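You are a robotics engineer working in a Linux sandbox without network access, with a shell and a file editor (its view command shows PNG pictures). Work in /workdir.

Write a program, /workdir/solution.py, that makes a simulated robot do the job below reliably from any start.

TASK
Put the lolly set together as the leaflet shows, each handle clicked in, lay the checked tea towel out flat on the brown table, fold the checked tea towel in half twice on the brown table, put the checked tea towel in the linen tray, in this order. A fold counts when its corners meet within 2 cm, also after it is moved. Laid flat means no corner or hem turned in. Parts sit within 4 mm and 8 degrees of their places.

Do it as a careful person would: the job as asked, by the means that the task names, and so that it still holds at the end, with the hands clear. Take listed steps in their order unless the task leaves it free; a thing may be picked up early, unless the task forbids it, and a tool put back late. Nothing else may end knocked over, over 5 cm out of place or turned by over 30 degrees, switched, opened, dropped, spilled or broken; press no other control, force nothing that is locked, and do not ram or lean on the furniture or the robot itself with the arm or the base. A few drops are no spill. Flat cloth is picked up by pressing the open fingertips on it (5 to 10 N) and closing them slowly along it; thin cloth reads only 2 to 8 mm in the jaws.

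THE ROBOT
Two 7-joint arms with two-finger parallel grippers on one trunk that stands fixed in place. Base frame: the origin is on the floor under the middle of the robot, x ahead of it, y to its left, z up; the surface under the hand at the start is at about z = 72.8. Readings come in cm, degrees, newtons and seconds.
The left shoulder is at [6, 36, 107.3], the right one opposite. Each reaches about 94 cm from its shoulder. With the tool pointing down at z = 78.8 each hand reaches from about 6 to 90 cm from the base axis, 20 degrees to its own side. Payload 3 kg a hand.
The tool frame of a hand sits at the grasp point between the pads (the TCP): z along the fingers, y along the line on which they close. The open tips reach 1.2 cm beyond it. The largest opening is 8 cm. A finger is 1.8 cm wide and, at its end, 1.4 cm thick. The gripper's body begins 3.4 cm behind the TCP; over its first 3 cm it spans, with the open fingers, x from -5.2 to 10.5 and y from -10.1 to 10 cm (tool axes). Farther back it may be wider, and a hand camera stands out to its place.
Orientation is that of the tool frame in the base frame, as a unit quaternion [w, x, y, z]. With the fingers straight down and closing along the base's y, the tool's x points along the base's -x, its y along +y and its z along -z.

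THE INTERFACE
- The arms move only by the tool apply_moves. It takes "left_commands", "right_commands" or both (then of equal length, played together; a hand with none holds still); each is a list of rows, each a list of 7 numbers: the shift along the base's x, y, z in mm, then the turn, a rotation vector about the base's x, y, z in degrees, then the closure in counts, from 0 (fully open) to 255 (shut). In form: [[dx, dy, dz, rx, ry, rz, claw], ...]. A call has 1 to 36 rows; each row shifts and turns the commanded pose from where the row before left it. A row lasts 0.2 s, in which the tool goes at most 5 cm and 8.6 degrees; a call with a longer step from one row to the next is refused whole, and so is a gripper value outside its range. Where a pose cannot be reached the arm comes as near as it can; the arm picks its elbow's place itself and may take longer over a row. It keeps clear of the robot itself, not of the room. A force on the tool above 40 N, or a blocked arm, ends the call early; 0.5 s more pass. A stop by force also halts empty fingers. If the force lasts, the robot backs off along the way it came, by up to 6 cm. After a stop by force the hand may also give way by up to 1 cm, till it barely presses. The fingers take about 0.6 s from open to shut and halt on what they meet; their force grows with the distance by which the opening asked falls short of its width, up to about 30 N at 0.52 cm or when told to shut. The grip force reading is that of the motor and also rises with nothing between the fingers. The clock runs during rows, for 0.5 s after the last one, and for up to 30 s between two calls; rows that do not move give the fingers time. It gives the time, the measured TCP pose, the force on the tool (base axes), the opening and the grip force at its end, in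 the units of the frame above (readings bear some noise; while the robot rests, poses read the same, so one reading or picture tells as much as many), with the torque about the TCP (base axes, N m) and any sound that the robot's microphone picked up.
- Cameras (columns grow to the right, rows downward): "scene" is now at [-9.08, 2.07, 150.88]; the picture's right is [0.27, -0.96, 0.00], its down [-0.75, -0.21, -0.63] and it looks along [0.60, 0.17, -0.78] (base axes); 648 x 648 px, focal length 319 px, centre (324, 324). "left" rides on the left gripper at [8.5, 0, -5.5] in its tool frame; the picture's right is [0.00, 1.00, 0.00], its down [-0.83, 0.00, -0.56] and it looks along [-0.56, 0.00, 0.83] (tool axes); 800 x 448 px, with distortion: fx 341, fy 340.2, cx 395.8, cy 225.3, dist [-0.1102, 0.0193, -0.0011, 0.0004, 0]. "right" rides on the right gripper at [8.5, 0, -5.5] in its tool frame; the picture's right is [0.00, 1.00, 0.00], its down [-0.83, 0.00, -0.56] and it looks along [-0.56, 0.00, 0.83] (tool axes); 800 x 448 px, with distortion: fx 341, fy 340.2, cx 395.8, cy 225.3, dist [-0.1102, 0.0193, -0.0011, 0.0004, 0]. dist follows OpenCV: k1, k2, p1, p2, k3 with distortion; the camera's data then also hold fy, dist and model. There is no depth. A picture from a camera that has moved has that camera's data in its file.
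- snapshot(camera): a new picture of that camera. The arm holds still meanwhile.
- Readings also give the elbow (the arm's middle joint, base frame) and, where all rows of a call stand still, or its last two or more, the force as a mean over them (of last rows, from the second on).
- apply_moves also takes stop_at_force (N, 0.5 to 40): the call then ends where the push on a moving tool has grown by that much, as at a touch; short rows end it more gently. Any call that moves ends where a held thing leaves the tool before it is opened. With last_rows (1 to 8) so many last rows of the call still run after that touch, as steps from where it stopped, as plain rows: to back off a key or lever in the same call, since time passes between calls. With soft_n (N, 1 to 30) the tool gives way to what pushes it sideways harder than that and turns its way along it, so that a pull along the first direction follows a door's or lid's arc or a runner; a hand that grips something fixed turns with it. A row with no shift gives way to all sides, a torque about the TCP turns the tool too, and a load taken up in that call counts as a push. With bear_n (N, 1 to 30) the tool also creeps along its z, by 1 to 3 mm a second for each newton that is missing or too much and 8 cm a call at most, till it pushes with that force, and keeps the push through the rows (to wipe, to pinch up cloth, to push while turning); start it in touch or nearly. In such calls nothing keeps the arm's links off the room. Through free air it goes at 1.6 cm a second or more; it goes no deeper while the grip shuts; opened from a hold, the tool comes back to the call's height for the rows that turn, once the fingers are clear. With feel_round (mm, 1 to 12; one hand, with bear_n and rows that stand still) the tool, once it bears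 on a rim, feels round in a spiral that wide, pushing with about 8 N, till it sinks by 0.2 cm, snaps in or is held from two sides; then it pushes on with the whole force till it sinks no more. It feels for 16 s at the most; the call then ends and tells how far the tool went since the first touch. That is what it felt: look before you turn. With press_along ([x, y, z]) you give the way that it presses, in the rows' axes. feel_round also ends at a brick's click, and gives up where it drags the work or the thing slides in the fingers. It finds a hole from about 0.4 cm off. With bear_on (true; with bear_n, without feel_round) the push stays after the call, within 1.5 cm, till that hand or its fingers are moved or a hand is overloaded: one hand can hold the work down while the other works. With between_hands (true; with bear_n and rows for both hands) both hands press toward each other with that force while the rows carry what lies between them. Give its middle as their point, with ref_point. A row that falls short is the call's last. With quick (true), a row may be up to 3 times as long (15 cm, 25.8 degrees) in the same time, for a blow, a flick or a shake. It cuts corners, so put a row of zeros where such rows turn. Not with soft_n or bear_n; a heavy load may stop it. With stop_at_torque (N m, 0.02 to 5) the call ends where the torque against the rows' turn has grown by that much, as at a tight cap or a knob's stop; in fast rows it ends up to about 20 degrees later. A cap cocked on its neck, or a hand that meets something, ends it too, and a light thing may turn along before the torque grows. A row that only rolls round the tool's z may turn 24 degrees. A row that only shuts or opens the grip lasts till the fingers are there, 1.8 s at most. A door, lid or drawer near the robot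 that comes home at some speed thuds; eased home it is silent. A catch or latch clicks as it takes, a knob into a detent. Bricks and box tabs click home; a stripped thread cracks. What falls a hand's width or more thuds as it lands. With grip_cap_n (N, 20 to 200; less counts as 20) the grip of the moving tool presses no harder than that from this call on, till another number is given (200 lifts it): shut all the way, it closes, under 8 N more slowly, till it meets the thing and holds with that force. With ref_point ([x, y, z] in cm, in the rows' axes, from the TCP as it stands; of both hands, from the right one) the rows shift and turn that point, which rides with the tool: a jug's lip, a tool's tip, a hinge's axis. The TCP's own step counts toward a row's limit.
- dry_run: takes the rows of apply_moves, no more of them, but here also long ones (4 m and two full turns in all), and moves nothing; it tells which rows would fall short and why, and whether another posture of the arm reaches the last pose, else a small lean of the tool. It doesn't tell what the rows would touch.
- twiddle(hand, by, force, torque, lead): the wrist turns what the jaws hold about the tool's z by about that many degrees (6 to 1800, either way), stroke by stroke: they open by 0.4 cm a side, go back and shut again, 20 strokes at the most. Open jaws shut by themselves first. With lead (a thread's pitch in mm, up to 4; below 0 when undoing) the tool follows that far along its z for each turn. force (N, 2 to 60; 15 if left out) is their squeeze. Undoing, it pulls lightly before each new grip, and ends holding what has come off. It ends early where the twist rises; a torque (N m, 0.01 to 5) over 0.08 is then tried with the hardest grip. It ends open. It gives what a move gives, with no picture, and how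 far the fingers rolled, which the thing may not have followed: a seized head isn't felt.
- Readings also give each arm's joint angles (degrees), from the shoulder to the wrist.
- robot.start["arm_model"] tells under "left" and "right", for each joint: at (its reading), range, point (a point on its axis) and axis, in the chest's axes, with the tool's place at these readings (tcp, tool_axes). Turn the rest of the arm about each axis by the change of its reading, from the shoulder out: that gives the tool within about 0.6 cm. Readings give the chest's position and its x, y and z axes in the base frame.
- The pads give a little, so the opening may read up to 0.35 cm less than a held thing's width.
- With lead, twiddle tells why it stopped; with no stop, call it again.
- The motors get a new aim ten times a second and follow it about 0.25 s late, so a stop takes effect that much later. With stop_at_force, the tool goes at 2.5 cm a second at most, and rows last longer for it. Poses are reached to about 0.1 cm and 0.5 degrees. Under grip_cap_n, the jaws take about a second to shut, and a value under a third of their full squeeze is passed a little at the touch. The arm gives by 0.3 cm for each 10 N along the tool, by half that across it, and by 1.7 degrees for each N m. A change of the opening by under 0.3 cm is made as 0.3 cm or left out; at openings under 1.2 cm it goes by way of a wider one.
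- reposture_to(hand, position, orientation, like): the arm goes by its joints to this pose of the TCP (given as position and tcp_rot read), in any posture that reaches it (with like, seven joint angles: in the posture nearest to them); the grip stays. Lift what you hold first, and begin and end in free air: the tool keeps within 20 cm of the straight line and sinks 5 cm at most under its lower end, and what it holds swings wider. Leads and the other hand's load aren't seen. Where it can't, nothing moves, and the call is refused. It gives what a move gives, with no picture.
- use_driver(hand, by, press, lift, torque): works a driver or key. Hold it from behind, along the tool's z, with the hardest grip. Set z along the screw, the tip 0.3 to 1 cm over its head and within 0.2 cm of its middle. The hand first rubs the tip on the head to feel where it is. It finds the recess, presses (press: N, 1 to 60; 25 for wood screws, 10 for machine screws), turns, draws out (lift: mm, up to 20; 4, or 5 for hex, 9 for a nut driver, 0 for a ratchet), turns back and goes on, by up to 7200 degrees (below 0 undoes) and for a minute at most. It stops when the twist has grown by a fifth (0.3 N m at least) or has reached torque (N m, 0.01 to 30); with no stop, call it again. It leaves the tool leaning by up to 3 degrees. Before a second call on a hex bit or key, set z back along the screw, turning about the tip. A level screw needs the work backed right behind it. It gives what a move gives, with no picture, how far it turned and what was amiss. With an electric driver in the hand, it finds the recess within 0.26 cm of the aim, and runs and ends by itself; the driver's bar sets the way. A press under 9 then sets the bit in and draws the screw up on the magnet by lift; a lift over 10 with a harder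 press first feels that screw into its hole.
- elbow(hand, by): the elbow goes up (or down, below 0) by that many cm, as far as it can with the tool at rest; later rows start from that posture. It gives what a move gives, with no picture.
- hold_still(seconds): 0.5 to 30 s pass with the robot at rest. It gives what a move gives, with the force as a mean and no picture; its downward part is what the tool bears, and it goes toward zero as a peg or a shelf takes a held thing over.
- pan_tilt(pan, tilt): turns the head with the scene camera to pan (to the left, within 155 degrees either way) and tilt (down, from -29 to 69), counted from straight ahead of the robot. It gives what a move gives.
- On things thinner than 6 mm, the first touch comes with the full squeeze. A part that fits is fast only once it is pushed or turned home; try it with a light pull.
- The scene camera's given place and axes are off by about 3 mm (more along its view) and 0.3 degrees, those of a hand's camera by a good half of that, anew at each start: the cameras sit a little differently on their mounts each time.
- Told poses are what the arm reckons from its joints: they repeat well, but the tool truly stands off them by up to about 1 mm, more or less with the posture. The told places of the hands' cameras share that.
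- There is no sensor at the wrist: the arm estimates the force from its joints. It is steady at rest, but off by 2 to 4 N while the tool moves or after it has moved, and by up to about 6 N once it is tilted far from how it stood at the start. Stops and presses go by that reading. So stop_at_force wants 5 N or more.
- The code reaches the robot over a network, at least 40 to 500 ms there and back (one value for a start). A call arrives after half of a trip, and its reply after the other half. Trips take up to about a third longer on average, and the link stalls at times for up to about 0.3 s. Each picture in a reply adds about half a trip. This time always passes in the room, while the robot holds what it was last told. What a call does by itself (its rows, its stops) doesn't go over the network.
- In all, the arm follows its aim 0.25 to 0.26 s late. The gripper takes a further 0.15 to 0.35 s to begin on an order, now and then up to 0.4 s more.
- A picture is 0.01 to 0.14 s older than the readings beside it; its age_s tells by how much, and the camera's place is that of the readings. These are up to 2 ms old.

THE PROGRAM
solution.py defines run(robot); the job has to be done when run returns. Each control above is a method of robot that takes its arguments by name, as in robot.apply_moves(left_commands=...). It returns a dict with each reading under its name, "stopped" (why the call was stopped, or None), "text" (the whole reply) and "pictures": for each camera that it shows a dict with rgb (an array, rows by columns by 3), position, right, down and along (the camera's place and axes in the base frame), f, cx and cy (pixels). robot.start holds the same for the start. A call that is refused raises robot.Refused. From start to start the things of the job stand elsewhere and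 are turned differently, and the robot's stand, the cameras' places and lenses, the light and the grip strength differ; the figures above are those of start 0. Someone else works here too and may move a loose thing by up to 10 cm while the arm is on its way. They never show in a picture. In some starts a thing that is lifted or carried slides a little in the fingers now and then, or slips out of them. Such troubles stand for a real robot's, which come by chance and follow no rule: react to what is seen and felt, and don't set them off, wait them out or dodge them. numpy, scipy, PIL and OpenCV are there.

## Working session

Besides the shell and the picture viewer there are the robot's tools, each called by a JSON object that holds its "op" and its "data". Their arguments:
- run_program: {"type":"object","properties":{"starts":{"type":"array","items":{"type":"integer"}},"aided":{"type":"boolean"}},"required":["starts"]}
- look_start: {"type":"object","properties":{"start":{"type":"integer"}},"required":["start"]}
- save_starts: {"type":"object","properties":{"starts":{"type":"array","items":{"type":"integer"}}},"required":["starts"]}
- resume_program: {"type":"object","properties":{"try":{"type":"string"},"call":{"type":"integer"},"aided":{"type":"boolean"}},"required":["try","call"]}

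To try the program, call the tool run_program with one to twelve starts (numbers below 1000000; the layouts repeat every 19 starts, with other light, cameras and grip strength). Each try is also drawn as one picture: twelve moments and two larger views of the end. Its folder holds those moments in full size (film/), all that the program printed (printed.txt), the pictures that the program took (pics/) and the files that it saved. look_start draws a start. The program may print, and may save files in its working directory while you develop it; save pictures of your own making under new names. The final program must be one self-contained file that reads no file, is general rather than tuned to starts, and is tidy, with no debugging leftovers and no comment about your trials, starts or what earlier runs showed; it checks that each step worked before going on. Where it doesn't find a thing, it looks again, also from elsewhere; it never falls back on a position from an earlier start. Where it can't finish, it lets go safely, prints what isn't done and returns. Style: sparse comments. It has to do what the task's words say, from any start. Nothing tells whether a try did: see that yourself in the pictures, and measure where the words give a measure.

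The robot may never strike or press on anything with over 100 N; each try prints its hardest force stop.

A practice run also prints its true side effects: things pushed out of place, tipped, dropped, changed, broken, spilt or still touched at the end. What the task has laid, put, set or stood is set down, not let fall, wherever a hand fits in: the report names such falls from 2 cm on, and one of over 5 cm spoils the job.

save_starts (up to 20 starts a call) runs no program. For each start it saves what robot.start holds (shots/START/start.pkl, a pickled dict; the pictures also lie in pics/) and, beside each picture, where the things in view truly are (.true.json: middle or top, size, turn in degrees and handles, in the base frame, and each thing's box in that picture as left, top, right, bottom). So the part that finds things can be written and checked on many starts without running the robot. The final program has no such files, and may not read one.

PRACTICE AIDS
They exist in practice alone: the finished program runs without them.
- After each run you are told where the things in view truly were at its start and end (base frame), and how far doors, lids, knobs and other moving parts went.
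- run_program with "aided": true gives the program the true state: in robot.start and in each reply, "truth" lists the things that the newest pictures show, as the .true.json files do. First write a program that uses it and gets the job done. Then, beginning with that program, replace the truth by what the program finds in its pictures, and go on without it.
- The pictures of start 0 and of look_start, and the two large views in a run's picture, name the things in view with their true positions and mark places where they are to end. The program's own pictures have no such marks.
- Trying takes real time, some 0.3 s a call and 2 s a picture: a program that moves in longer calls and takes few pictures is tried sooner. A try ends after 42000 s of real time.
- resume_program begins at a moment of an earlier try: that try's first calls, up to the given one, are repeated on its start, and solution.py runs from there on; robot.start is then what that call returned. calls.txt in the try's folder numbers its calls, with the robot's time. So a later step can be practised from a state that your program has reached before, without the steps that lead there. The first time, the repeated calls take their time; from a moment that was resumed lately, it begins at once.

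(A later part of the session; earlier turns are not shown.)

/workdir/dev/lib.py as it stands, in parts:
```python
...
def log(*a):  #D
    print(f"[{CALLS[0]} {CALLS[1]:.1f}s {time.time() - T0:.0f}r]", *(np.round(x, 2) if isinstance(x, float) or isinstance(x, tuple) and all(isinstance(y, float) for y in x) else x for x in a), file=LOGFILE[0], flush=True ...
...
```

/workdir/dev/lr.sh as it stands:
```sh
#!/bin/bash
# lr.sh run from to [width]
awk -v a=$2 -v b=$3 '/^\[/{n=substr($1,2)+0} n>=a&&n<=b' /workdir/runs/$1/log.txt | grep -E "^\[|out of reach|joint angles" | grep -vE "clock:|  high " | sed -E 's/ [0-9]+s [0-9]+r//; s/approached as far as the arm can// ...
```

{"op": "run_program", "data": {"starts": [76,78,79,80,81,84,85,86,87,89,90,92], "aided": true}}

```text
start 76: the program ran to its end; ended at 1289 s after 619 calls; force stops 1, the hardest at 40 N; side effects: none; picture: runs/118_start76/film.png
truly, at the start (base frame, cm): 
truly, at the end (base frame, cm): lolly stand middle [59.7, -24.8, 75.8], turned -73.0 degrees; filling funnel middle [63.3, -23.7, 78.0], turned 154.0 degrees; lolly mould middle [59.9, -30.6, 78.1], turned 107.0 degrees; lolly mould middle [56.6, -20.0, 78.1], turned 107.0 degrees; lolly mould middle [58.2, -25.3, 78.1], turned -73.0 degrees; lolly handle middle [59.9, -30.6, 81.0], turned 107.0 degrees; lolly handle middle [56.6, -20.0, 81.0], turned 107.0 degrees; lolly handle middle [58.2, -25.3, 81.0], turned 107.0 degrees; checked tea towel middle [51.3, 66.6, 74.7], its own corners [[43.9, 54.5, 74.5], [43.3, 54.3, 74.7], [43.0, 54.7, 76.1], [42.8, 54.1, 74.4]], 26% lying open; brown table top [66.5, 24.2, 73.7], turned -80.0 degrees; tray top [52.5, 66.7, 74.3], turned -70.0 degrees

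start 78: the program ran to its end; ended at 2657 s after 1144 calls; force stops 8, the hardest at 67 N; side effects: du towel is still touched; picture: runs/118_start78/film.png
truly, at the start (base frame, cm): 
truly, at the end (base frame, cm): lolly stand middle [57.0, -44.2, 75.3], turned -77.0 degrees; filling funnel middle [60.6, -43.3, 77.5], turned 159.0 degrees; lolly mould middle [56.7, -50.0, 77.6], turned -77.0 degrees; lolly mould middle [54.2, -39.0, 77.6], turned 102.0 degrees; lolly mould middle [55.5, -44.5, 77.6], turned 102.0 degrees; lolly handle middle [56.7, -50.0, 80.5], turned -78.0 degrees; lolly handle middle [54.2, -39.0, 80.5], turned 103.0 degrees; lolly handle middle [55.5, -44.5, 80.5], turned -78.0 degrees; checked tea towel middle [58.8, 0.4, 74.2], its own corners [[65.3, -30.4, 73.7], [45.5, -11.3, 73.3], [67.9, 26.0, 81.9], [43.5, 13.1, 73.3]], 48% lying open; brown table top [71.7, 3.5, 73.2], turned -88.0 degrees; tray top [57.1, 47.0, 73.8], turned -115.0 degrees; linen tray middle [57.1, 47.0, 75.0], turned -115.0 degrees; drying block middle [69.5, -35.1, 74.7], turned -88.0 degrees
EXC TimeoutError()

start 79: the program ran to its end; ended at 1646 s after 736 calls; force stops 2, the hardest at 40 N; side effects: none; picture: runs/118_start79/film.png
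truly, at the start (base frame, cm): lolly stand middle [67.9, -26.6, 75.7], turned -85.0 degrees; filling funnel middle [55.9, -13.8, 76.3], turned -75.0 degrees; lolly mould middle [54.3, -26.3, 77.2], turned -84.0 degrees; lolly mould middle [56.4, -32.3, 77.2], turned -75.0 degrees; lolly mould middle [56.4, -39.9, 77.2], turned -77.0 degrees; lolly handle middle [66.4, -0.7, 75.2], turned 158.0 degrees; lolly handle middle [65.3, -45.5, 75.2], turned 132.0 degrees; lolly handle middle [75.9, -11.4, 75.2], turned -178.0 degrees; checked tea towel middle [59.1, 16.1, 75.8], its own corners [[51.9, 11.7, 74.5], [59.7, 4.4, 73.6], [69.8, 25.5, 73.6], [51.7, 22.0, 76.2]], 21% lying open; brown table top [76.7, 12.7, 73.6], turned -79.0 degrees; tray top [58.3, 57.0, 74.2], turned -96.0 degrees; drying block middle [80.8, -25.7, 75.1], turned -79.0 degrees
truly, at the end (base frame, cm): lolly stand middle [68.2, -34.1, 75.7], turned -86.0 degrees; filling funnel middle [71.9, -33.8, 77.9], turned -99.0 degrees; lolly mould middle [66.6, -34.2, 78.0], turned -86.0 degrees; lolly mould middle [66.2, -28.6, 78.0], turned -86.0 degrees; lolly mould middle [67.0, -39.9, 78.0], turned -86.0 degrees; lolly handle middle [66.2, -28.6, 80.9], turned 95.0 degrees; lolly handle middle [67.0, -39.9, 80.9], turned 94.0 degrees; lolly handle middle [66.6, -34.2, 80.9], turned 94.0 degrees; checked tea towel middle [58.3, 56.4, 74.5], its own corners [[46.5, 48.7, 74.5], [45.7, 48.7, 74.7], [45.7, 48.9, 75.6], [45.5, 49.0, 74.2]], 26% lying open; brown table top [76.7, 12.7, 73.6], turned -79.0 degrees; tray top [58.4, 56.8, 74.2], turned -96.0 degrees

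start 80: the program ran to its end; ended at 2563 s after 888 calls; force stops 6, the hardest at 40 N; side effects: du towel is still touched; picture: runs/118_start80/film.png
truly, at the start (base frame, cm): 
truly, at the end (base frame, cm): lolly stand middle [43.9, -46.2, 75.1], turned 140.0 degrees; filling funnel middle [41.4, -49.1, 77.3], turned 164.0 degrees; lolly mould middle [40.7, -41.4, 77.4], turned -40.0 degrees; lolly handle middle [40.7, -41.4, 80.3], turned -40.0 degrees; checked tea towel middle [31.2, 3.0, 98.3], its own corners [[31.7, 13.8, 80.4], [34.3, 31.5, 109.6], [27.0, -7.7, 82.2], [28.0, -24.9, 111.4]], 23% lying open; brown table top [72.4, -1.0, 73.0], turned -102.0 degrees; tray top [69.7, 38.3, 73.6], turned -91.0 degrees
EXC TimeoutError()

start 81: the program ran to its end; ended at 2243 s after 995 calls; force stops 3, the hardest at 40 N; side effects: du towel is still touched; picture: runs/118_start81/film.png
truly, at the start (base frame, cm): lolly stand middle [72.0, -11.5, 75.7], turned 81.0 degrees; filling funnel middle [47.5, -18.1, 76.3], turned -92.0 degrees; lolly mould middle [59.4, -13.2, 77.2], turned -92.0 degrees; lolly mould middle [55.2, -21.9, 77.2], turned -131.0 degrees; lolly mould middle [49.8, -41.0, 77.2], turned -92.0 degrees; lolly handle middle [54.5, -25.3, 75.2], turned -168.0 degrees; lolly handle middle [78.7, -31.0, 75.2], turned 25.0 degrees; lolly handle middle [70.9, -47.9, 75.2], turned 117.0 degrees; checked tea towel middle [63.8, 11.1, 75.8], its own corners [[54.1, 9.3, 73.7], [60.2, -2.2, 74.2], [76.0, 16.7, 73.7], [63.4, 24.6, 73.8]], 25% lying open; brown table top [78.6, 5.3, 73.6], turned -101.0 degrees; tray top [81.0, 52.1, 74.2], turned -117.0 degrees; drying block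 middle [68.0, -31.9, 75.1], turned -101.0 degrees; lolly set leaflet middle [95.5, -31.8, 86.9], turned -99.0 degrees
truly, at the end (base frame, cm): lolly stand middle [46.4, -35.9, 75.7], turned 81.0 degrees; filling funnel middle [42.7, -35.3, 77.9], turned 26.0 degrees; lolly mould middle [48.0, -36.1, 78.0], turned 81.0 degrees; lolly mould middle [47.1, -41.7, 78.0], turned 80.0 degrees; lolly mould middle [48.9, -30.6, 78.0], turned -99.0 degrees; lolly handle middle [48.0, -36.1, 80.9], turned 80.0 degrees; lolly handle middle [48.9, -30.6, 80.9], turned 81.0 degrees; lolly handle middle [47.1, -41.7, 80.9], turned 81.0 degrees; checked tea towel middle [64.8, 8.9, 73.8], its own corners [[43.4, -13.4, 73.7], [76.6, -13.5, 73.8], [86.0, 25.4, 73.7], [53.1, 37.0, 74.3]], 94% lying open; brown table top [78.6, 5.3, 73.6], turned -101.0 degrees; tray top [81.0, 52.1, 74.2], turned -117.0 degrees; drying block middle [68.0, -31.9, 75.1], turned -101.0 degrees; lolly set leaflet middle [95.5, -31.8, 86.9], turned -99.0 degrees; linen tray middle [81.0, 52.1, 75.4], turned -117.0 degrees
EXC TimeoutError()

start 84: the program ran to its end; ended at 1433 s after 652 calls; force stops 1, the hardest at 53 N; side effects: none; picture: runs/118_start84/film.png
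truly, at the start (base frame, cm): 
truly, at the end (base frame, cm): lolly stand middle [53.0, -46.9, 75.9], turned 74.0 degrees; filling funnel middle [49.4, -45.8, 78.1], turned 79.0 degrees; lolly mould middle [56.2, -41.9, 78.2], turned 73.0 degrees; lolly mould middle [53.1, -52.7, 78.2], turned -106.0 degrees; lolly mould middle [54.6, -47.4, 78.2], turned 74.0 degrees; lolly handle middle [54.6, -47.4, 81.1], turned 74.0 degrees; lolly handle middle [56.2, -41.9, 81.1], turned 73.0 degrees; lolly handle middle [53.1, -52.7, 81.1], turned 74.0 degrees; checked tea towel middle [59.1, 40.1, 74.8], its own corners [[46.7, 32.6, 74.6], [46.3, 32.7, 74.8], [46.3, 32.8, 75.0], [46.0, 32.5, 74.5]], 26% lying open; brown table top [71.0, -3.6, 73.8], turned -91.0 degrees; tray top [59.5, 39.9, 74.4], turned -94.0 degrees

start 85: the program ran to its end; ended at 2333 s after 935 calls; force stops 4, the hardest at 74 N; side effects: none; picture: runs/118_start85/film.png
truly, at the start (base frame, cm): 
truly, at the end (base frame, cm): lolly stand middle [43.7, -49.8, 74.8], turned 72.0 degrees; filling funnel middle [40.1, -48.6, 77.0], turned -35.0 degrees; lolly mould middle [46.9, -44.9, 77.1], turned 72.0 degrees; lolly mould middle [45.2, -50.3, 77.1], turned 70.0 degrees; lolly handle middle [43.5, -55.6, 80.1], turned -107.0 degrees; lolly handle middle [46.9, -44.9, 80.1], turned 72.0 degrees; lolly handle middle [45.2, -50.3, 80.1], turned 71.0 degrees; checked tea towel middle [58.3, 41.0, 73.8], its own corners [[45.4, 33.6, 73.6], [45.4, 33.2, 74.4], [46.4, 32.8, 74.2], [46.4, 32.6, 73.7]], 25% lying open; brown table top [62.2, -4.8, 72.8], turned -91.0 degrees; tray top [59.5, 40.1, 73.3], turned -96.0 degrees

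start 86: the program ran to its end; ended at 2382 s after 1070 calls; force stops 2, the hardest at 56 N; side effects: du towel is still touched; picture: runs/118_start86/film.png
truly, at the start (base frame, cm): 
truly, at the end (base frame, cm): checked tea towel middle [47.0, 28.8, 73.5], its own corners [[55.7, 52.6, 73.1], [31.6, 50.6, 73.2], [45.5, 1.2, 73.6], [66.2, 13.6, 73.1]], 64% lying open; brown table top [69.4, 30.0, 73.1], turned -75.0 degrees; drying block middle [70.1, -2.6, 74.6], turned -65.0 degrees; linen tray middle [51.7, 74.7, 74.8], turned -60.0 degrees; lolly set leaflet middle [102.1, 1.0, 86.3], turned -74.0 degrees
EXC TimeoutError()

start 87: the program ran to its end; ended at 1590 s after 737 calls; force stops 1, the hardest at 40 N; side effects: none; picture: runs/118_start87/film.png
truly, at the start (base frame, cm): 
truly, at the end (base frame, cm): lolly stand middle [66.7, -33.4, 74.7], turned -71.0 degrees; filling funnel middle [70.2, -32.2, 76.9], turned -74.0 degrees; lolly mould middle [63.3, -28.7, 77.0], turned -71.0 degrees; lolly mould middle [65.2, -34.0, 77.0], turned -71.0 degrees; lolly mould middle [67.0, -39.3, 77.0], turned -71.0 degrees; lolly handle middle [67.0, -39.3, 79.9], turned -71.0 degrees; lolly handle middle [65.2, -34.0, 79.9], turned -71.0 degrees; lolly handle middle [63.3, -28.7, 79.9], turned 109.0 degrees; checked tea towel middle [52.2, 59.4, 73.8], its own corners [[39.2, 54.0, 73.3], [38.7, 54.6, 73.3], [38.2, 54.7, 74.0], [38.6, 56.0, 73.3]], 25% lying open; brown table top [67.2, 19.1, 72.6], turned -76.0 degrees; tray top [51.9, 59.2, 73.2], turned -104.0 degrees

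start 89: the program ran to its end; ended at 1553 s after 654 calls; force stops 2, the hardest at 40 N; side effects: none; picture: runs/118_start89/film.png
truly, at the start (base frame, cm): lolly stand middle [63.2, -24.7, 75.4], turned -84.0 degrees; filling funnel middle [46.2, -9.8, 76.0], turned -95.0 degrees; lolly mould middle [55.9, -9.8, 76.9], turned -90.0 degrees; lolly mould middle [51.9, -18.6, 76.9], turned -96.0 degrees; lolly mould middle [50.9, -37.4, 76.9], turned -78.0 degrees; lolly handle middle [54.1, 0.1, 74.9], turned 65.0 degrees; lolly handle middle [62.6, -42.0, 74.9], turned 114.0 degrees; lolly handle middle [68.7, -7.9, 74.9], turned 146.0 degrees; checked tea towel middle [65.1, 17.1, 75.5], its own corners [[56.9, 12.7, 73.4], [64.3, 4.2, 74.6], [75.3, 28.1, 73.4], [60.7, 28.8, 73.5]], 25% lying open; brown table top [74.2, 15.3, 73.3], turned -84.0 degrees; tray top [60.6, 60.0, 73.9], turned -95.0 degrees; drying block middle [75.0, -23.3, 74.8], turned -84.0 degrees; lolly set leaflet middle [95.6, -16.6, 86.6], turned -72.0 degrees
truly, at the end (base frame, cm): lolly stand middle [63.2, -34.8, 75.4], turned -83.0 degrees; filling funnel middle [66.9, -34.3, 77.6], turned 19.0 degrees; lolly mould middle [60.9, -29.4, 77.7], turned 97.0 degrees; lolly mould middle [61.6, -35.0, 77.7], turned -83.0 degrees; lolly mould middle [62.2, -40.5, 77.7], turned 96.0 degrees; lolly handle middle [60.9, -29.4, 80.6], turned 97.0 degrees; lolly handle middle [62.2, -40.5, 80.6], turned 97.0 degrees; lolly handle middle [61.6, -35.0, 80.6], turned 97.0 degrees; checked tea towel middle [60.7, 59.7, 74.5], its own corners [[48.9, 52.5, 74.2], [48.1, 52.4, 74.3], [47.8, 52.4, 74.4], [47.8, 53.3, 74.0]], 24% lying open; brown table top [74.2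, 15.3, 73.3], turned -84.0 degrees; tray top [60.7, 59.6, 73.9], turned -96.0 degrees

start 90: the program ran to its end; ended at 2100 s after 915 calls; force stops 4, the hardest at 47 N; side effects: none; picture: runs/118_start90/film.png
truly, at the start (base frame, cm): lolly stand middle [58.5, -27.6, 75.8], turned -8.0 degrees; filling funnel middle [40.2, -34.3, 76.4], turned -103.0 degrees; lolly mould middle [39.8, -43.5, 77.3], turned -91.0 degrees; lolly mould middle [40.8, -50.5, 77.3], turned -103.0 degrees; lolly mould middle [39.1, -59.0, 77.3], turned -77.0 degrees; lolly handle middle [49.8, -37.2, 75.3], turned 17.0 degrees; lolly handle middle [48.4, -57.4, 75.3], turned 69.0 degrees; lolly handle middle [63.2, -71.5, 75.3], turned -68.0 degrees; checked tea towel middle [69.2, -8.4, 75.9], its own corners [[61.9, -11.6, 73.8], [72.9, -20.6, 75.0], [77.8, 1.1, 73.9], [65.4, -0.4, 78.4]], 22% lying open; brown table top [75.1, -16.3, 73.7], turned -101.0 degrees; tray top [73.9, 26.3, 74.3], turned -111.0 degrees
truly, at the end (base frame, cm): lolly stand middle [49.3, -56.3, 75.8], turned -10.0 degrees; filling funnel middle [49.9, -52.6, 78.0], turned 56.0 degrees; lolly mould middle [54.5, -58.8, 78.1], turned 170.0 degrees; lolly mould middle [49.0, -57.9, 78.1], turned 170.0 degrees; lolly mould middle [43.5, -56.9, 78.1], turned -9.0 degrees; lolly handle middle [54.5, -58.8, 81.0], turned -10.0 degrees; lolly handle middle [43.5, -56.9, 81.0], turned -9.0 degrees; lolly handle middle [49.0, -57.9, 81.0], turned -10.0 degrees; checked tea towel middle [75.4, 27.5, 75.2], its own corners [[83.9, 15.5, 74.5], [84.3, 16.9, 77.6], [83.3, 15.5, 75.3], [83.1, 15.7, 74.6]], 24% lying open; brown table top [75.1, -16.3, 73.7], turned -101.0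 degrees; tray top [75.0, 26.4, 74.3], turned -111.0 degrees

start 92: the program ran to its end; ended at 2617 s after 1162 calls; force stops 2, the hardest at 40 N; side effects: du towel is still touched; picture: runs/118_start92/film.png
truly, at the start (base frame, cm): 
truly, at the end (base frame, cm): lolly stand middle [56.8, -38.8, 74.6], turned 85.0 degrees; filling funnel middle [53.0, -38.5, 76.8], turned -128.0 degrees; lolly mould middle [58.0, -44.5, 76.9], turned -95.0 degrees; lolly mould middle [58.4, -38.9, 76.9], turned 85.0 degrees; lolly mould middle [58.9, -33.3, 76.9], turned 85.0 degrees; lolly handle middle [58.0, -44.5, 79.8], turned 85.0 degrees; lolly handle middle [58.4, -38.9, 79.8], turned 85.0 degrees; lolly handle middle [58.9, -33.3, 79.8], turned 85.0 degrees; checked tea towel middle [71.3, -10.0, 111.7], its own corners [[73.6, -10.6, 108.7], [70.8, -5.8, 140.1], [65.6, -8.3, 95.2], [73.2, -14.3, 83.2]], 13% lying open; brown table top [84.7, 5.3, 72.5], turned -105.0 degrees; tray top [78.0, 42.4, 73.1], turned -95.0 degrees
EXC TimeoutError()
```

```bash
cd /workdir; cp -r src old/src_118; python3 dev/sm.py 118 | cut -c1-290
```

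```text
start76 760r h58 s57 t49 t49 c432 [.1 .5 1.7 .7 .2 9.8 .9 11.4] I t41 c469 [.2 .5 -.0 .1 .2 .7 .0 .0] c502 FOLD1[-.2 .4 -.2 .4 .2] 1.0 1.0 c548 PACKET[18.7 19.0 26.5] 1.6 c567 FOLD2 1.7 c607 PACKET[17.8 18.3 26.2] 1.9 c619 SUCCESS 1.8 2531r
   
start78 1286r h46 h49 s57 t45 t49 c679 [.3 .9 .6 .5 1.0 9.8 .2 10.3] I t38 c711 [1.8 .3 .2 .4 .4 .1 .3 .3] c720 !T does not come to lie flat 2489r
    h50 s57 t48 t49 c819 [.1 .9 .3 1.6 .3 7.7 1.1 7.3] I t40 c854 [.1 1.4 .0 .2 .3 1.2 .6 .9] c863 !T does not come to lie flat 3366r
    h52 s57 t44 t49 c961 [1.6 .2 .4 1.2 .5 9.1 1.6 9.0] I t40 c997 [2.4 .4 .4 .5 4.0 .1 .5 .3] c1006 !T does not come to lie flat 4287r
    h54 s57 t49 c1079 !a corner of T is not where it should 4735r
    h56 h60 s58
start79 1012r h43 h57 s57 t49 t49 c554 [.1 -.1 .2 .1 .1 10.7 .2 10.2] I t41 c589 [.2 .5 .1 .2 .2 .0 .0 .1] c620 FOLD1[-.1 .7 -.1 .3 .3] 1.5 1.4 c668 PACKET[18.3 18.5 26.4] 1.7 c684 FOLD2 2.4 c724 PACKET[16.6 17.6 26.3] 1.4 c736 SUCCESS 1.4 3061r
   
start80 1080r h42 h53 s57 t49 c453 !a corner of T is not where it should 2009r
    h42 h60 s57 t49 t49 c574 [-.1 .1 .5 .9 .4 10.7 .2 8.5] I t41 c609 [.2 .3 .3 .1 .1 .1 .0 .3] c643 FOLD1[-.2 1.1 .2 .5 .6] 1.4 0.9 c690 PACKET[18.4 19.0 26.5] 1.9 c708 FOLD2 2.0 c741 !the tray does not go where it should 3859r
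    h28 h34 h42 h30 h42 h32 h60 s57
start81 1131r h60 s57 t49 t49 c491 [.5 -.1 1.0 -.2 .6 7.0 1.2 10.2] I t41 c524 [.3 .2 .1 .3 .0 .5 .0 .1] c531 !the arms cannot fold T where it lies 2124r
    h52 s57 t46 t49 c624 [.2 1.5 .7 1.4 .2 9.5 1.3 13.2] I t41 c660 [.4 1.8 .2 .3 .4 .2 .2 .4] c670 !T does not come to lie flat 2977r
    h50 s57 t42 c746 !a corner of T is not where it should 3446r
    h36 h58 s57 t49 c844 !a corner of T is not where it should 4323r
    h52 h52 s57 t49 t49 c967 [.2 .8 .4 1.3 .2 10.1 .6 10.2] I t40
start84 812r h46 h58 s57 t49 t49 c462 [-.2 .2 .8 .2 .8 9.8 .3 10.3] I t41 c497 [.1 .4 .4 .1 .6 .8 .5 .4] c537 FOLD1[-.4 .4 -.4 .6 .6] 1.0 0.4 c584 PACKET[18.8 18.4 26.2] 1.3 c602 FOLD2 1.2 c641 PACKET[17.4 18.4 26.1] 0.6 c652 SUCCESS 0.7 2808r
   
start85 853r c302 !the funnel does not go into its plac 853r
    h61 s57 t49 t49 c490 [-.1 -.0 1.3 .1 .3 7.0 .6 6.9] I t41 c526 [.1 .3 .6 .1 .2 .0 .1 .2] c565 FOLD1[.8 .8 .3 .4 .5] 0.6 0.5 c606 !a corner of T is not where it should 2473r
    h52 h56 s51 h55 s57 t49 t49 c751 [.3 -.0 .9 .6 .6 10.9 .4 9.5] I t41 c784 [.4 .1 .2 .6 .0 .3 .6 .1] c819 FOLD1[.7 .4 .2 .4 .5] 0.7 0.8 c866 PACKET[18.8 18.6 26.2] 2.0 c885 FOLD2 1.8 c924 PACKET[17.6 18.2 26.4] 1.5 c935 SUCCESS 1.4 4641r
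   
start86 919r h50 s57 t45 t46 t46 t47 c562 [-.1 1.0 .5 .5 1.5 10.0 2.4 10.3] I t40 c599 [.2 .4 1.3 .1 .0 .7 .0 .1] I t41 c636 [.2 .4 1.5 .0 .5 .8 .4 .0] c645 !T does not come to lie flat 2563r
    h53 h53 s57 t49 t49 c765 [-.2 .1 -.1 .6 .5 10.4 .7 10.7] I t41 c803 [.2 .2 .1 .5 .5 .1 .1 .2] c835 FOLD1[-.0 .9 .3 .6 .7] 1.2 1.6 c878 !a corner of T is not where it should 3887r
    h28 c909 !the right hand gets no hold of T 4096r
    h20 h41 h60 s57 t49 t49 c1053 [-.2 -.1 .4 .5 .3 11.2 .3 11.4] I
start87 775r h48 s57 t49 c428 !a corner of T is not where it should 1334r
    h55 h58 s57 t49 t49 c552 [.2 .2 1.9 .6 .7 8.6 .5 10.2] I t40 c588 [.1 .2 .3 .1 .3 .4 .3 .5] c621 FOLD1[-.0 .5 -.0 .1 .1] 1.4 0.9 c667 PACKET[19.0 18.8 26.7] 1.6 c685 FOLD2 1.5 c726 PACKET[17.1 18.0 26.5] 2.1 c737 SUCCESS 2.1 3275r
   
start89 948r h53 h61 s57 t49 t49 c469 [.3 -.0 .3 .1 .3 8.4 .3 9.0] I t41 c504 [.2 .6 .2 .3 .4 .3 .0 .1] c535 FOLD1[.1 .4 -.0 .2 .1] 1.3 0.5 c584 PACKET[18.7 18.6 26.6] 1.3 c601 FOLD2 1.3 c642 PACKET[16.8 17.2 26.4] 1.3 c654 SUCCESS 1.4 2948r
   
start90 418r c143 !the mould does not go into its place 418r
    c283 !a handle has to be put down where th 779r
    h36 h50 s57 t49 c496 !a corner of T is not where it should 1945r
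    h53 s57 t49 t49 c593 [-.0 .9 -.2 .1 .5 10.3 .5 8.5] I t41 c629 [.2 .9 -.1 .5 .9 .3 .0 .4] c636 !T does not come to lie flat 2801r
    h50 s57 t49 t49 c734 [.6 .1 1.9 .9 .2 8.4 2.4 7.5] I t41 c770 [.3 .4 .7 .2 .0 .4 .8 .2] c805 FOLD1[.0 .9 -.0 .4 .7] 1.1 3.2 c850 PACKET[18.3 18.3 26.6] 2.7 c867 FOLD2 3.4 c904 PACKET[17.5 17.1 26.7] 3.1 c915 SUCCESS 3.4 4325r
   
start92 691r c325 !a handle has to be put down where th 706r
    h46 h50 s57 t47 t49 c568 [.4 .2 1.1 .6 .2 9.0 .3 10.0] I t41 c601 [.3 .5 .3 .4 .0 .4 .1 .1] c608 !the arms cannot fold T where it lies 2086r
    h52 s57 t48 t49 c703 [.1 .1 .7 3.0 .1 8.1 .1 10.3] I t41 c738 [.3 .2 .4 -.1 .3 .1 .1 .5] c745 !the arms cannot fold T where it lies 2891r
    h50 s57 t49 t49 c841 [-.1 .1 .2 2.0 .4 8.9 2.2 9.5] I t41 c874 [.3 .3 .4 .9 .1 .3 .4 .2] I t41 c908 [.4 .3 .5 .9 .4 .5 .4 .3] c915 !T does not come to lie flat 3909r
    h51 s57 t47 t49 c1010 [.1 1.5 -.1 inf .4 1.7 .8 1.7] I MISSED c1035 [.2 2.8 -.1 inf 2.8 1.0 .3 2.8] c1044 !T does not come to lie flat 4601r
    h44 h56 s57 t47 c1149 !the left hand gets no hold of T 5150r
   
```

```bash
cd /workdir/dev; cat > t33.py <<'E'
import glob,re,sys,numpy as np
P=lambda s:np.array([list(map(float,p.split(','))) for p in re.findall(r'-?[\d.]+,-?[\d.]+,-?[\d.]+',s)])
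def far(c): f=c[np.argsort(c[:,0])[2:]]; return f[np.argsort(-f[:,1])]
for d in sorted(glob.glob(f'/workdir/runs/{sys.argv[1]}_start*')):
    L=open(d+'/log.txt').read().split('\n')
    for i,l in enumerate(L):
        if '] IRON' in l: ins=l.split('IRON 1')[1].replace(' ','')
        if '] pinch left right' in l: ln='/'.join(x for x in re.findall(r'\((\d+), \d+\)',l))
        if '] DOWN' in l:
            j=next((k for k in range(i,len(L)) if '] measured' in L[k]),None)
            if not j: continue
            t=np.array([x.split() for x in re.findall(r'\[([^\]]*)\]',l.split('tcp')[1])],float); a=far(P(l)); b=far(P(L[j].split('|')[1]))
            f=lambda c:' '.join('%4.1f %4.1f %3.1f |'%(p[0]-q[0],abs(p[1]-q[1]),p[2]) for p,q in zip(c,t))
            print(d[-2:],l.split()[0][1:],ins,ln,re.findall(r'\[\d+, \d+\]',l)[0].replace(' ',''),f(a),'|',f(b),*L[j+1].split()[4:6])
E
python3 t33.py 117; echo; python3 t33.py 118
```

```text
58 512 (0,0) 1/1 [0,0]  0.8  1.6 -0.0 |  1.7  1.7 -0.0 | |  1.6  3.2 1.1 |  1.8  6.7 -0.0 | 0.2 0.5
58 927 (0,0) 1/1 [0,0]  0.9  1.5 -0.0 |  1.7  1.6 -0.0 | |  1.2  4.5 1.2 |  1.7  5.2 -0.0 | 0.3 0.4
60 920 (0,0) 1/1 [0,12]  2.0  1.7 0.1 |  1.1  1.8 0.5 | |  2.1  7.4 0.1 |  2.4  3.0 0.8 | 0.3 0.1
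60 1083 (0,0) 1/1 [0,12]  1.6  1.9 0.1 |  1.6  1.9 0.4 | |  1.6  6.7 0.4 |  2.2  3.2 1.5 | 0.1 0.2
61 474 (0,0) 1/1 [0,12]  1.3  1.8 0.1 |  1.6  1.5 0.1 | |  1.4  6.5 0.1 |  2.2  3.9 0.1 | 0.2 0.4
61 866 (0,1.9) 1/1 [0,12]  1.6  1.8 0.1 |  2.1  3.3 0.1 | |  3.2  1.9 0.2 |  1.6  9.2 1.1 | 0.4 0.2
63 702 (0,0) 1/1 [0,12]  1.5  1.8 -0.0 |  1.6  1.9 0.1 | |  3.1  1.8 0.4 |  1.7  7.5 0.1 | 0.1 0.3
64 508 (0,0) 1/1 [12,0]  1.6  1.8 0.1 |  1.7  1.3 0.0 | |  1.6  6.8 0.1 |  3.1  3.1 0.6 | 0.2 0.2
64 786 (0,0) 1/1 [12,0]  1.9  1.8 0.0 |  0.1  1.5 0.0 | |  2.3  6.0 0.1 |  1.8  3.8 0.0 | 0.4 0.5
64 823 (0,0) 12/1 [12,0]  1.9  1.8 0.0 | -0.1  0.1 1.1 | |  2.3  7.1 0.0 |  1.4  2.7 1.2 | 0.3 0.4
65 473 (0,0) 1/1 [0,12]  1.4  1.8 0.0 |  1.6  1.8 0.0 | |  1.3  6.7 1.2 |  2.3  2.9 0.5 | 0.1 0.2
65 674 (0,0) 1/1 [0,12]  1.6  1.7 0.0 |  0.8  0.0 1.5 | |  1.5  7.9 0.0 |  3.4  1.8 0.0 | 0.4 0.7
65 878 (0,0) 1/1 [0,12] -1.9  0.0 1.8 |  2.0  1.2 0.0 | | -0.6  0.6 2.0 |  3.0  7.3 0.0 | 1.8 0.5
68 731 (0,0) 1/1 [0,24]  0.6  2.6 0.2 |  1.6  1.9 1.1 | |  0.3  6.4 2.0 |  1.9  2.4 1.5 | 0.6 0.1
68 766 (0,0) 1/12 [0,12] -0.4  2.7 0.1 |  2.1  2.8 0.5 | |  0.6  5.6 1.9 |  3.5  1.8 3.8 | 0.5 0.2
68 932 (0,0) 1/1 [0,24]  1.5  1.8 0.0 |  1.3  1.6 0.1 | |  1.6  7.7 0.6 |  2.3  2.6 0.1 | -0.0 0.3
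68 967 (0,0) 1/12 [0,12]  1.7  1.9 0.0 |  2.0  1.8 1.8 | |  1.8  7.1 0.6 |  3.4  2.6 2.6 | -0.1 0.2
68 1106 (0,0) 1/1 [0,24]  1.8  1.8 0.0 | -0.7  1.8 0.2 | |  2.4  4.0 0.6 | -0.1  2.5 1.2 | 0.3 0.1
69 528 (0,0) 1/1 [12,0]  1.3  1.8 0.1 |  1.6  1.7 0.0 | |  2.0  3.4 0.6 |  1.6  6.4 0.0 | -0.0 0.2
72 630 (1.9,0) 1/1 [0,12]  1.4  3.1 1.3 |  1.9  1.8 0.1 | |  1.4  8.3 1.2 |  2.9  3.5 0.4 | 0.2 0.5
72 1015 (0,0) 1/1 [0,12]  1.8  1.9 0.1 |  1.5  1.6 0.1 | |  1.8  6.4 0.1 |  2.6  2.4 0.5 | 0.2 0.6
73 593 (0,0) 1/1 [12,12]  1.5  1.8 0.3 |  1.3  3.6 0.3 | |  2.6  2.3 0.7 |  1.1  9.7 0.3 | 0.2 0.2
73 951 (0,0) 1/1 [12,12]  1.7  1.8 0.1 |  1.3  1.8 0.1 | |  1.8  5.3 0.2 |  2.2  6.6 0.1 | 0.6 0.3
74 594 (0,0) 1/1 [0,12]  1.2  1.9 0.0 |  1.6  1.7 0.0 | |  1.2  6.2 0.9 |  2.6  2.9 0.2 | 0.3 0.5
75 514 (0,0) 1/1 [0,0]  1.5  1.7 0.0 |  1.7  1.9 0.0 | |  2.8  3.6 0.1 |  1.8  6.7 0.1 | 0.6 0.2

76 463 (0,0) 1/1 [0,12]  1.7  1.9 0.1 |  1.6  1.7 0.1 | |  2.1  5.6 0.1 |  1.8  4.6 0.1 | 0.2 0.5
78 706 (0,0) 1/1 [0,0] -0.6  0.3 0.0 |  1.8  1.4 0.0 | | -0.7  5.2 0.0 |  2.6  6.4 0.0 | 1.8 0.3
78 849 (0,0) 1/1 [0,0]  1.6  1.8 0.0 | -1.9  0.0 1.9 | |  2.1  6.8 0.0 | -1.2  5.1 2.2 | 0.1 1.4
78 992 (0,0) 1/1 [0,0] -2.7  0.8 0.1 |  1.9  1.2 0.0 | | -1.5  2.0 0.0 |  2.9  6.3 0.5 | 2.4 0.4
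79 584 (0,0) 1/1 [0,12]  1.5  1.9 0.0 |  1.9  1.7 0.1 | |  1.6  6.2 0.2 |  2.4  3.4 0.6 | 0.2 0.5
80 604 (0,0) 1/1 [0,12]  1.6  1.8 -0.0 |  2.0  1.8 0.5 | |  1.6  6.1 0.2 |  2.6  3.6 0.6 | 0.2 0.3
81 519 (0,0) 1/1 [0,0]  1.4  1.8 0.0 |  1.6  1.9 0.0 | |  1.8  5.2 0.0 |  2.3  4.9 0.4 | 0.3 0.2
81 654 (0,0) 1/1 [0,0]  1.4  1.7 0.0 | -3.0  1.5 0.0 | |  1.7  4.2 0.0 | -1.2  3.8 0.0 | 0.4 1.8
84 492 (0,0) 1/1 [0,12]  1.9  1.8 -0.0 |  1.6  1.8 0.1 | |  2.5  3.6 0.2 |  1.6  6.0 0.1 | 0.1 0.4
85 521 (0,0) 1/1 [0,0]  1.5  1.8 0.0 |  1.7  1.9 0.0 | |  2.3  4.8 0.0 |  1.9  5.6 0.0 | 0.1 0.3
85 779 (0,0) 1/1 [0,0]  1.6  1.9 0.0 |  1.8  1.9 0.0 | |  2.4  4.5 0.0 |  1.8  5.8 0.2 | 0.4 0.1
86 593 (0,0) 1/1 [0,35]  2.1  1.8 0.1 |  2.6  2.7 0.1 | |  2.5  5.0 0.6 |  2.5  7.3 0.1 | 0.2 0.4
86 629 (0,0) 1/35 [0,35]  1.5  1.9 0.1 |  2.2  1.8 0.1 | |  2.1  5.1 0.6 |  2.5  4.8 0.1 | 0.2 0.4
86 796 (0,0) 1/1 [0,35]  1.7  1.9 0.1 |  2.1  1.2 0.8 | |  2.6  4.7 0.1 |  2.4  5.7 0.1 | 0.2 0.2
87 582 (0,0) 1/1 [0,24]  1.4  1.9 0.1 |  2.0  1.7 0.1 | |  1.5  6.3 0.6 |  2.2  6.4 0.4 | 0.1 0.2
89 499 (0,0) 1/1 [0,12]  1.6  1.8 0.1 |  1.8  0.1 0.8 | |  2.3  4.8 0.7 |  2.2  5.2 0.1 | 0.2 0.6
90 624 (0,0) 1/1 [12,0]  1.2  1.7 0.0 |  0.2  0.0 2.3 | |  1.3  6.7 0.3 |  2.6  5.0 1.7 | 0.2 0.9
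90 765 (0,0) 1/1 [12,0]  1.8  1.7 0.1 |  1.1  1.8 0.0 | |  2.1  5.3 0.0 |  1.6  5.2 0.0 | 0.3 0.4
92 596 (0,0) 1/1 [12,0]  1.4  1.7 0.2 |  2.2  1.8 0.1 | |  1.5  5.6 0.1 |  2.9  4.7 0.1 | 0.3 0.5
92 733 (0,0) 1/1 [12,0]  2.1  1.5 0.6 |  0.9  1.9 0.1 | |  2.3  6.0 0.2 |  3.2  3.1 0.1 | 0.3 0.2
92 869 (0,0) 1/1 [12,0]  1.4  1.8 0.3 |  1.9  1.8 0.1 | |  1.8  4.5 0.5 |  2.1  5.8 0.1 | 0.3 0.3
92 903 (0,0) 12/1 [12,0]  1.3  1.8 0.1 |  1.7  1.9 0.1 | |  2.1  3.5 0.3 |  1.7  6.0 0.1 | 0.4 0.3
```

```bash
cd /workdir/dev; cat v4.py | head -40; for a in "78 660 720" "78 800 863" "78 940 1006" "81 605 670" "90 575 636"; do set -- $a; echo == $1; ./lr.sh 118_start$1 $2 $3 220 | grep -E "measured|HUNG|EDGE" | sed 's/measured.*|/m/; s/ [0-9.]*s [0-9]*r\]/]/'; done
```

```text
# v4.py cols size pattern run[:i,j].. : the last picture taken at or before each matching log line
from v3 import *
def numbered(r):
    calls=[l for l in open(rundir(r)+'/calls.txt') if 'snapshot' in l]
    fs=sorted(glob.glob(rundir(r)+'/pics/*.png'),key=lambda f:int(os.path.basename(f).split('_')[0])); fs=[f for f in fs if not os.path.basename(f).startswith('000')]
    ns=[float(l.split()[1]) for l in calls][-len(fs):]; kinds=[l.split()[-1] for l in open(rundir(r)+'/calls.txt')]
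    off=max([i for i in range(len(kinds)) if kinds[i:i+3]==['snapshot','snapshot','hold_still']],default=0) if os.path.exists(rundir(r)+'/room0.pkl') else 0
    return {n:f for n,f in zip(ns,fs)}
if __name__=='__main__':
  ims=[]; W=int(sys.argv[2])
  for r in sys.argv[4:]:
    r,*sel=r.split(':'); room=load_room(r); num=numbered(r)
    L=[l for l in open(rundir(r)+'/log.txt') if re.search(sys.argv[3],l)]
    if sel and sel[0]: L=L[slice(*map(int,sel[0].split('-')))] if '-' in sel[0][1:] else [L[int(i)] for i in sel[0].split(',') if int(i)<len(L)]
    for l in L:
        n=float(l.split()[1][:-1])+.5*('.' not in l.split()[1])+.01; p=load(num[max(k for k in num if k<=n)])
        if p.camera=='scene':
            m=colour_map(p,'check')>.5; m=largest(morph(m,cv2.MORPH_CLOSE,5)); P=p.on_plane(np.argwhere(m)[:,::-1],np.array([0,0,room.z]),Z); c=(P.min(0)+P.max(0))/2
            im=top(p,c,64,48,k=W/64,z=room.z+.2,yaw=bearing(room.table.pose[:3,0])) if np.ptp(P,axis=0).max()<75 else around(p,c,260,195,W/260).im
        else:
            box=[int(v) for v in sel[1].split(',')] if len(sel)>1 else (100,0,597,448); im=View(p,box,W/box[2]).im
        cv2.putText(im,os.path.basename(rundir(r))[9:]+' c%d '%n+l.split('] ',1)[1][:22],(4,14),0,.45,(0,255,255)); ims.append(im)
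  tile(ims,int(sys.argv[1]))
== 78
[673] EDGE 21.3,25.0,36.9 22.3,23.3,4.7 24.9,-25.1,4.9 21.8,-24.5,36.5 0.16 tcp [21.9 24.6 35.9] [ 22.  -24.4  35.8]
[685] m -18.5,25.9,0.3 6.7,24.5,0.0 5.7,-25.3,0.0 -19.1,-25.4,0.2 0.7 tcp
[698] HUNG -30.7,24.1,5.8 -25.5,18.0,32.5 -24.5,-19.6,34.5 -31.9,-22.9,5.2 0.15 tcp [-26.5  19.1  36. ] [-26.5 -19.1  36. ]
[719] m -19.2,26.0,0.0 13.5,23.3,0.0 16.8,-24.5,0.0 -18.8,-25.4,0.2 0.99 tcp
== 78
[812] EDGE 21.3,-24.8,37.5 25.5,-23.8,6.7 21.3,25.3,4.3 21.4,24.8,37.4 0.19 tcp [22.  24.5 35.8] [ 22.1 -24.4  35.9]
[827] m -22.0,-25.3,1.4 2.5,-24.0,2.5 5.7,25.5,0.9 -20.8,25.3,0.1 0.78 tcp
[841] HUNG -31.0,-25.8,7.6 -28.3,-20.2,37.7 -24.9,20.7,34.1 -29.0,24.9,7.2 0.16 tcp [-26.5  20.2  36.1] [-26.5 -20.2  36.2]
[862] m -18.7,-25.6,1.0 13.0,-23.4,2.2 16.2,25.2,0.0 -17.8,25.7,0.6 0.97 tcp
== 78
[953] EDGE 23.0,24.1,39.8 25.1,24.9,6.9 26.7,-23.0,4.6 22.4,-23.5,35.8 0.1 tcp [22.  23.9 35.8] [ 22.1 -23.9  35.8]
[970] m -21.3,25.6,1.3 4.8,23.9,0.0 6.3,-23.8,0.2 -20.3,-22.6,0.0 0.72 tcp
[985] HUNG -32.2,24.1,5.1 -29.2,20.0,35.9 -24.9,-21.5,35.9 -28.6,-24.9,5.4 0.17 tcp [-26.5  19.8  36. ] [-26.5 -19.8  36. ]
[1005] m -18.2,25.6,0.0 12.7,21.4,0.0 17.1,-25.6,0.5 -18.2,-25.5,0.0 0.98 tcp
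== 81
[618] EDGE 23.4,26.7,8.6 22.5,22.7,38.7 21.3,-25.0,35.9 24.2,-22.9,6.9 0.16 tcp [21.9 24.4 36.2] [ 22.  -24.4  35.6]
[632] m 5.3,26.1,0.1 -15.8,23.4,1.3 -11.2,-23.9,2.2 4.1,-23.4,0.0 0.73 tcp
[646] HUNG -23.7,21.2,34.1 -30.6,22.5,7.6 -27.9,-25.5,6.1 -27.0,-23.3,34.4 0.16 tcp [-25.   20.5  36. ] [-25.  -20.5  36. ]
[669] m 16.5,24.6,0.0 -17.5,24.4,2.2 -19.1,-26.3,0.2 13.7,-24.1,0.0 0.99 tcp
== 90
[586] EDGE 22.2,26.7,6.1 22.3,24.1,36.8 21.0,-25.4,36.1 24.9,-23.0,5.8 0.12 tcp [22.  24.5 36.5] [ 22.  -24.5  35.4]
[602] m 5.9,25.2,0.4 -20.1,24.1,0.0 -20.0,-25.8,0.9 3.9,-25.0,2.5 0.72 tcp
[617] HUNG -23.9,21.7,34.5 -26.7,25.0,7.6 -23.9,-24.8,5.3 -24.9,-20.4,38.0 0.18 tcp [-25.1  20.3  36. ] [-25.  -20.4  36. ]
[635] m 15.2,26.0,0.3 -19.3,23.5,0.0 -17.7,-27.4,0.7 16.5,-24.2,1.7 0.98 tcp
```

```bash
cd /workdir/dev; BOX=0,40,800,330 COLS=4 python3 v14.py 400 "\] measured" left,right 118_start78 118_start81:2,3 118_start90:0,1 118_start76:0,1
```

```text
(no output)
```

View /workdir/dev/a.png

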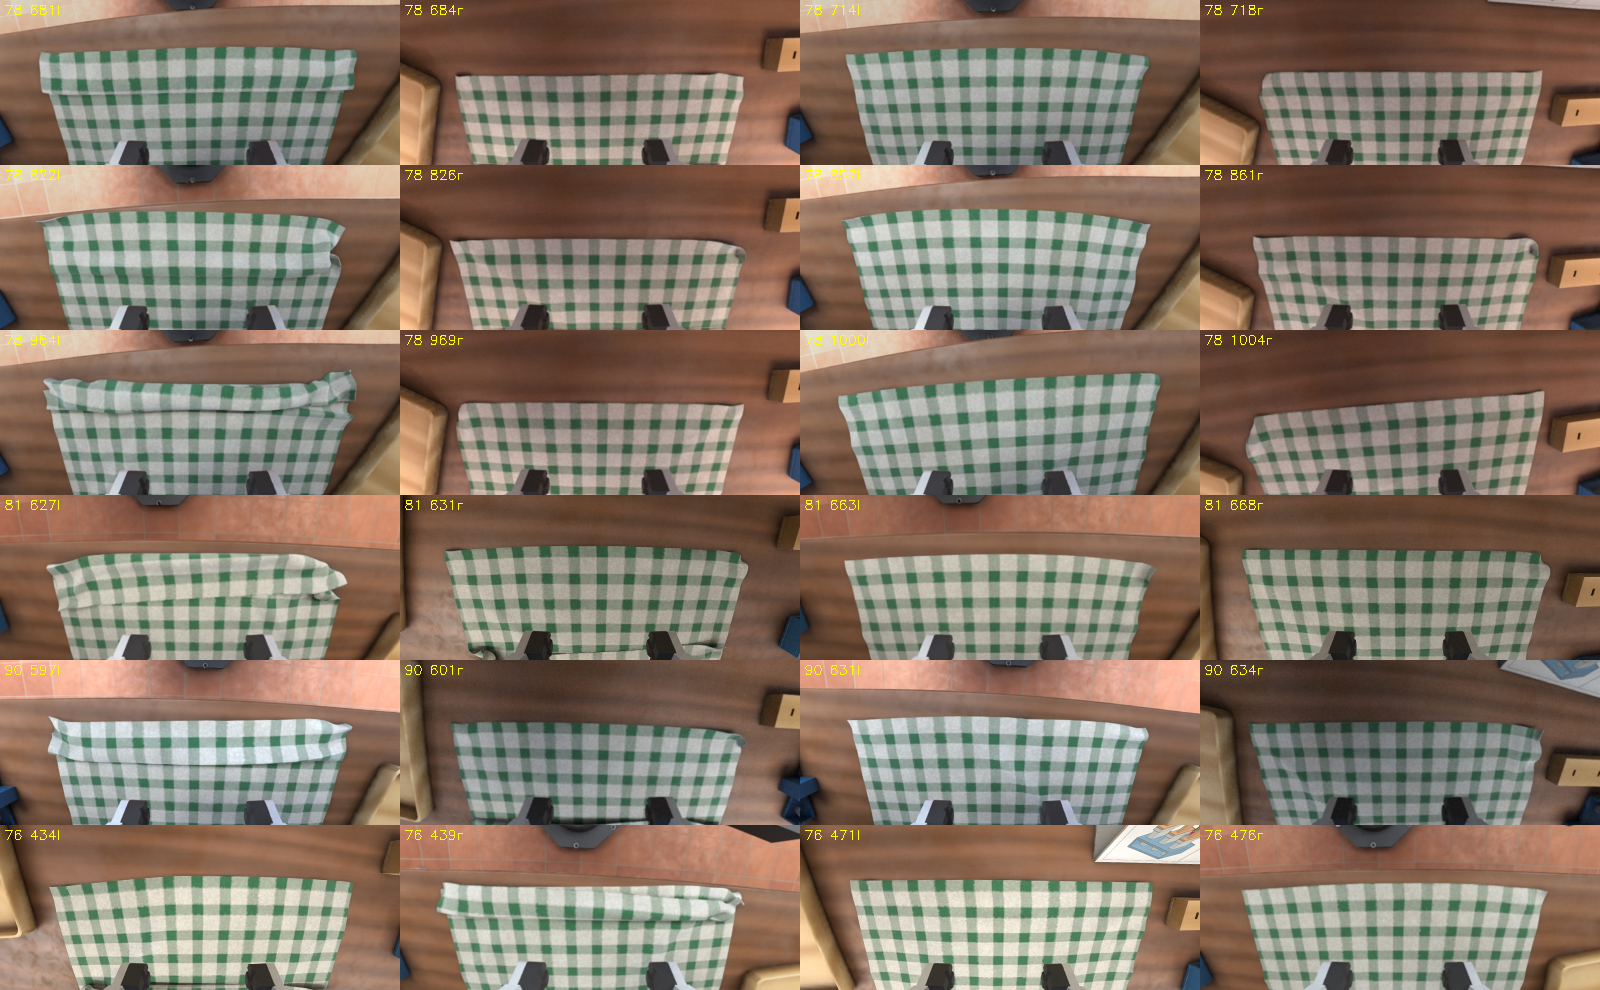

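```bash
cd /workdir/dev; for a in "78 1062 1079" "80 438 453" "81 730 746" "81 828 844" "87 412 428" "90 480 496" "92 1112 1149" "86 440 560"; do set -- $a; echo == $1; ./lr.sh 118_start$1 $2 $3 220 | grep -E "OVER|corner [lr]|taut|flaps" | sed 's/|.*//; s/ [0-9.]*s [0-9]*r\]/]/'; done; BOX=130,200,400,300 python3 v14.py 400 "\] OVER" scene 118_start78:3 118_start80:0 118_start81:2,3 118_start87:0 118_start90:0 118_start92:4 118_start86:0
```

```text
== 78
[1067] OVER 18.5,-24.2,0.8 13.4,5.3,0.5 -16.6,26.8,0.0 18.4,23.2,0.0 0.59 tcp
[1069] corner left [-16.35  26.66] -51 angle 97 off 2.5 
== 80
[440] OVER -17.0,20.6,0.1 11.8,24.8,0.9 7.9,-25.3,0.5 -4.1,-29.4,0.1 0.74 tcp
[443] corner left [-17.01  20.41] -43 angle 98 off 5.6 
== 81
[733] OVER 8.8,-22.7,2.3 1.1,-19.3,0.3 -16.2,20.0,0.8 19.4,20.2,0.5 0.68 tcp
[736] corner left [-15.8   19.78] -53 angle 102 off 6.3 
== 81
[832] OVER 19.0,-25.5,0.0 -8.0,-6.7,1.5 -15.9,24.7,0.1 19.2,23.6,0.5 0.77 tcp
[834] corner left [-15.85  24.67] -57 angle 96 off 2.4 
== 87
[416] OVER 8.0,-3.9,1.8 12.5,-21.3,0.1 19.3,24.3,3.1 -11.8,17.6,0.1 0.48 tcp
[418] corner left [-11.69  17.42] -21 angle 93 off 8.9 
== 90
[485]    taut 48.94 [0.8 1.1 0.6 0.4 1.5 1.1 1.3 2.1 3.8]
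[493] OVER 12.2,-23.6,2.1 -16.3,-14.5,0.1 -0.8,22.7,0.0 13.0,18.2,0.2 0.68 tcp
== 92
[1112]    taut 47.29 [ 0.1 -0.1  0.1  0.7  1.   1.1  4.2  9.3]
[1121] OVER 14.1,-22.5,0.5 -19.5,-17.9,2.7 -13.9,29.9,0.1 13.2,24.1,2.2 0.9 tcp
[1123] corner left [-13.73  29.77] -65 angle 95 off 7.5 
[1132] corner left [-14.5   27.33] -71 angle 93 off 2.6 
[1141] corner left [-15.13  26.52] -71 angle 83 off 1.0 
== 86
[451]    taut 45.02 [1.  0.9 1.2 1.  3.6 7.9]
[460] OVER 14.9,-19.9,3.7 -14.2,-20.3,0.1 -16.4,23.8,0.1 19.0,22.6,1.1 0.88 tcp
[462] corner left [-16.06  23.48] -35 angle 99 off 2.4 
[471] corner right [-14.45 -22.87] 65 angle 98 off 3.8 
[484]    taut 46.09 [0.9 1.5 1.4 1.  1.4 4.2 7.7]
[493] OVER -13.9,-21.3,0.2 18.2,-20.9,1.8 15.9,23.1,3.2 -15.1,23.0,0.1 0.89 tcp
[495] corner left [-15.13  22.58] -28 angle 97 off 3.6 
[504] corner right [-13.85 -24.27] 67 angle 103 off 3.5 
[517]    taut 46.23 [-0.3 -0.   0.   0.5  1.2  2.6  6.8]
[526] OVER 20.2,-19.4,1.4 -14.1,-19.3,0.1 -13.9,25.1,0.1 15.3,22.0,3.5 0.82 tcp
[528] corner left [-13.75  24.76] -35 angle 94 off 3.4 
[538] corner right [-14.4  -22.12] 62 angle 96 off 4.4 
[552]    taut 47.3 [0.1 0.7 0.3 0.5 1.  1.6 4.  8. ]
```

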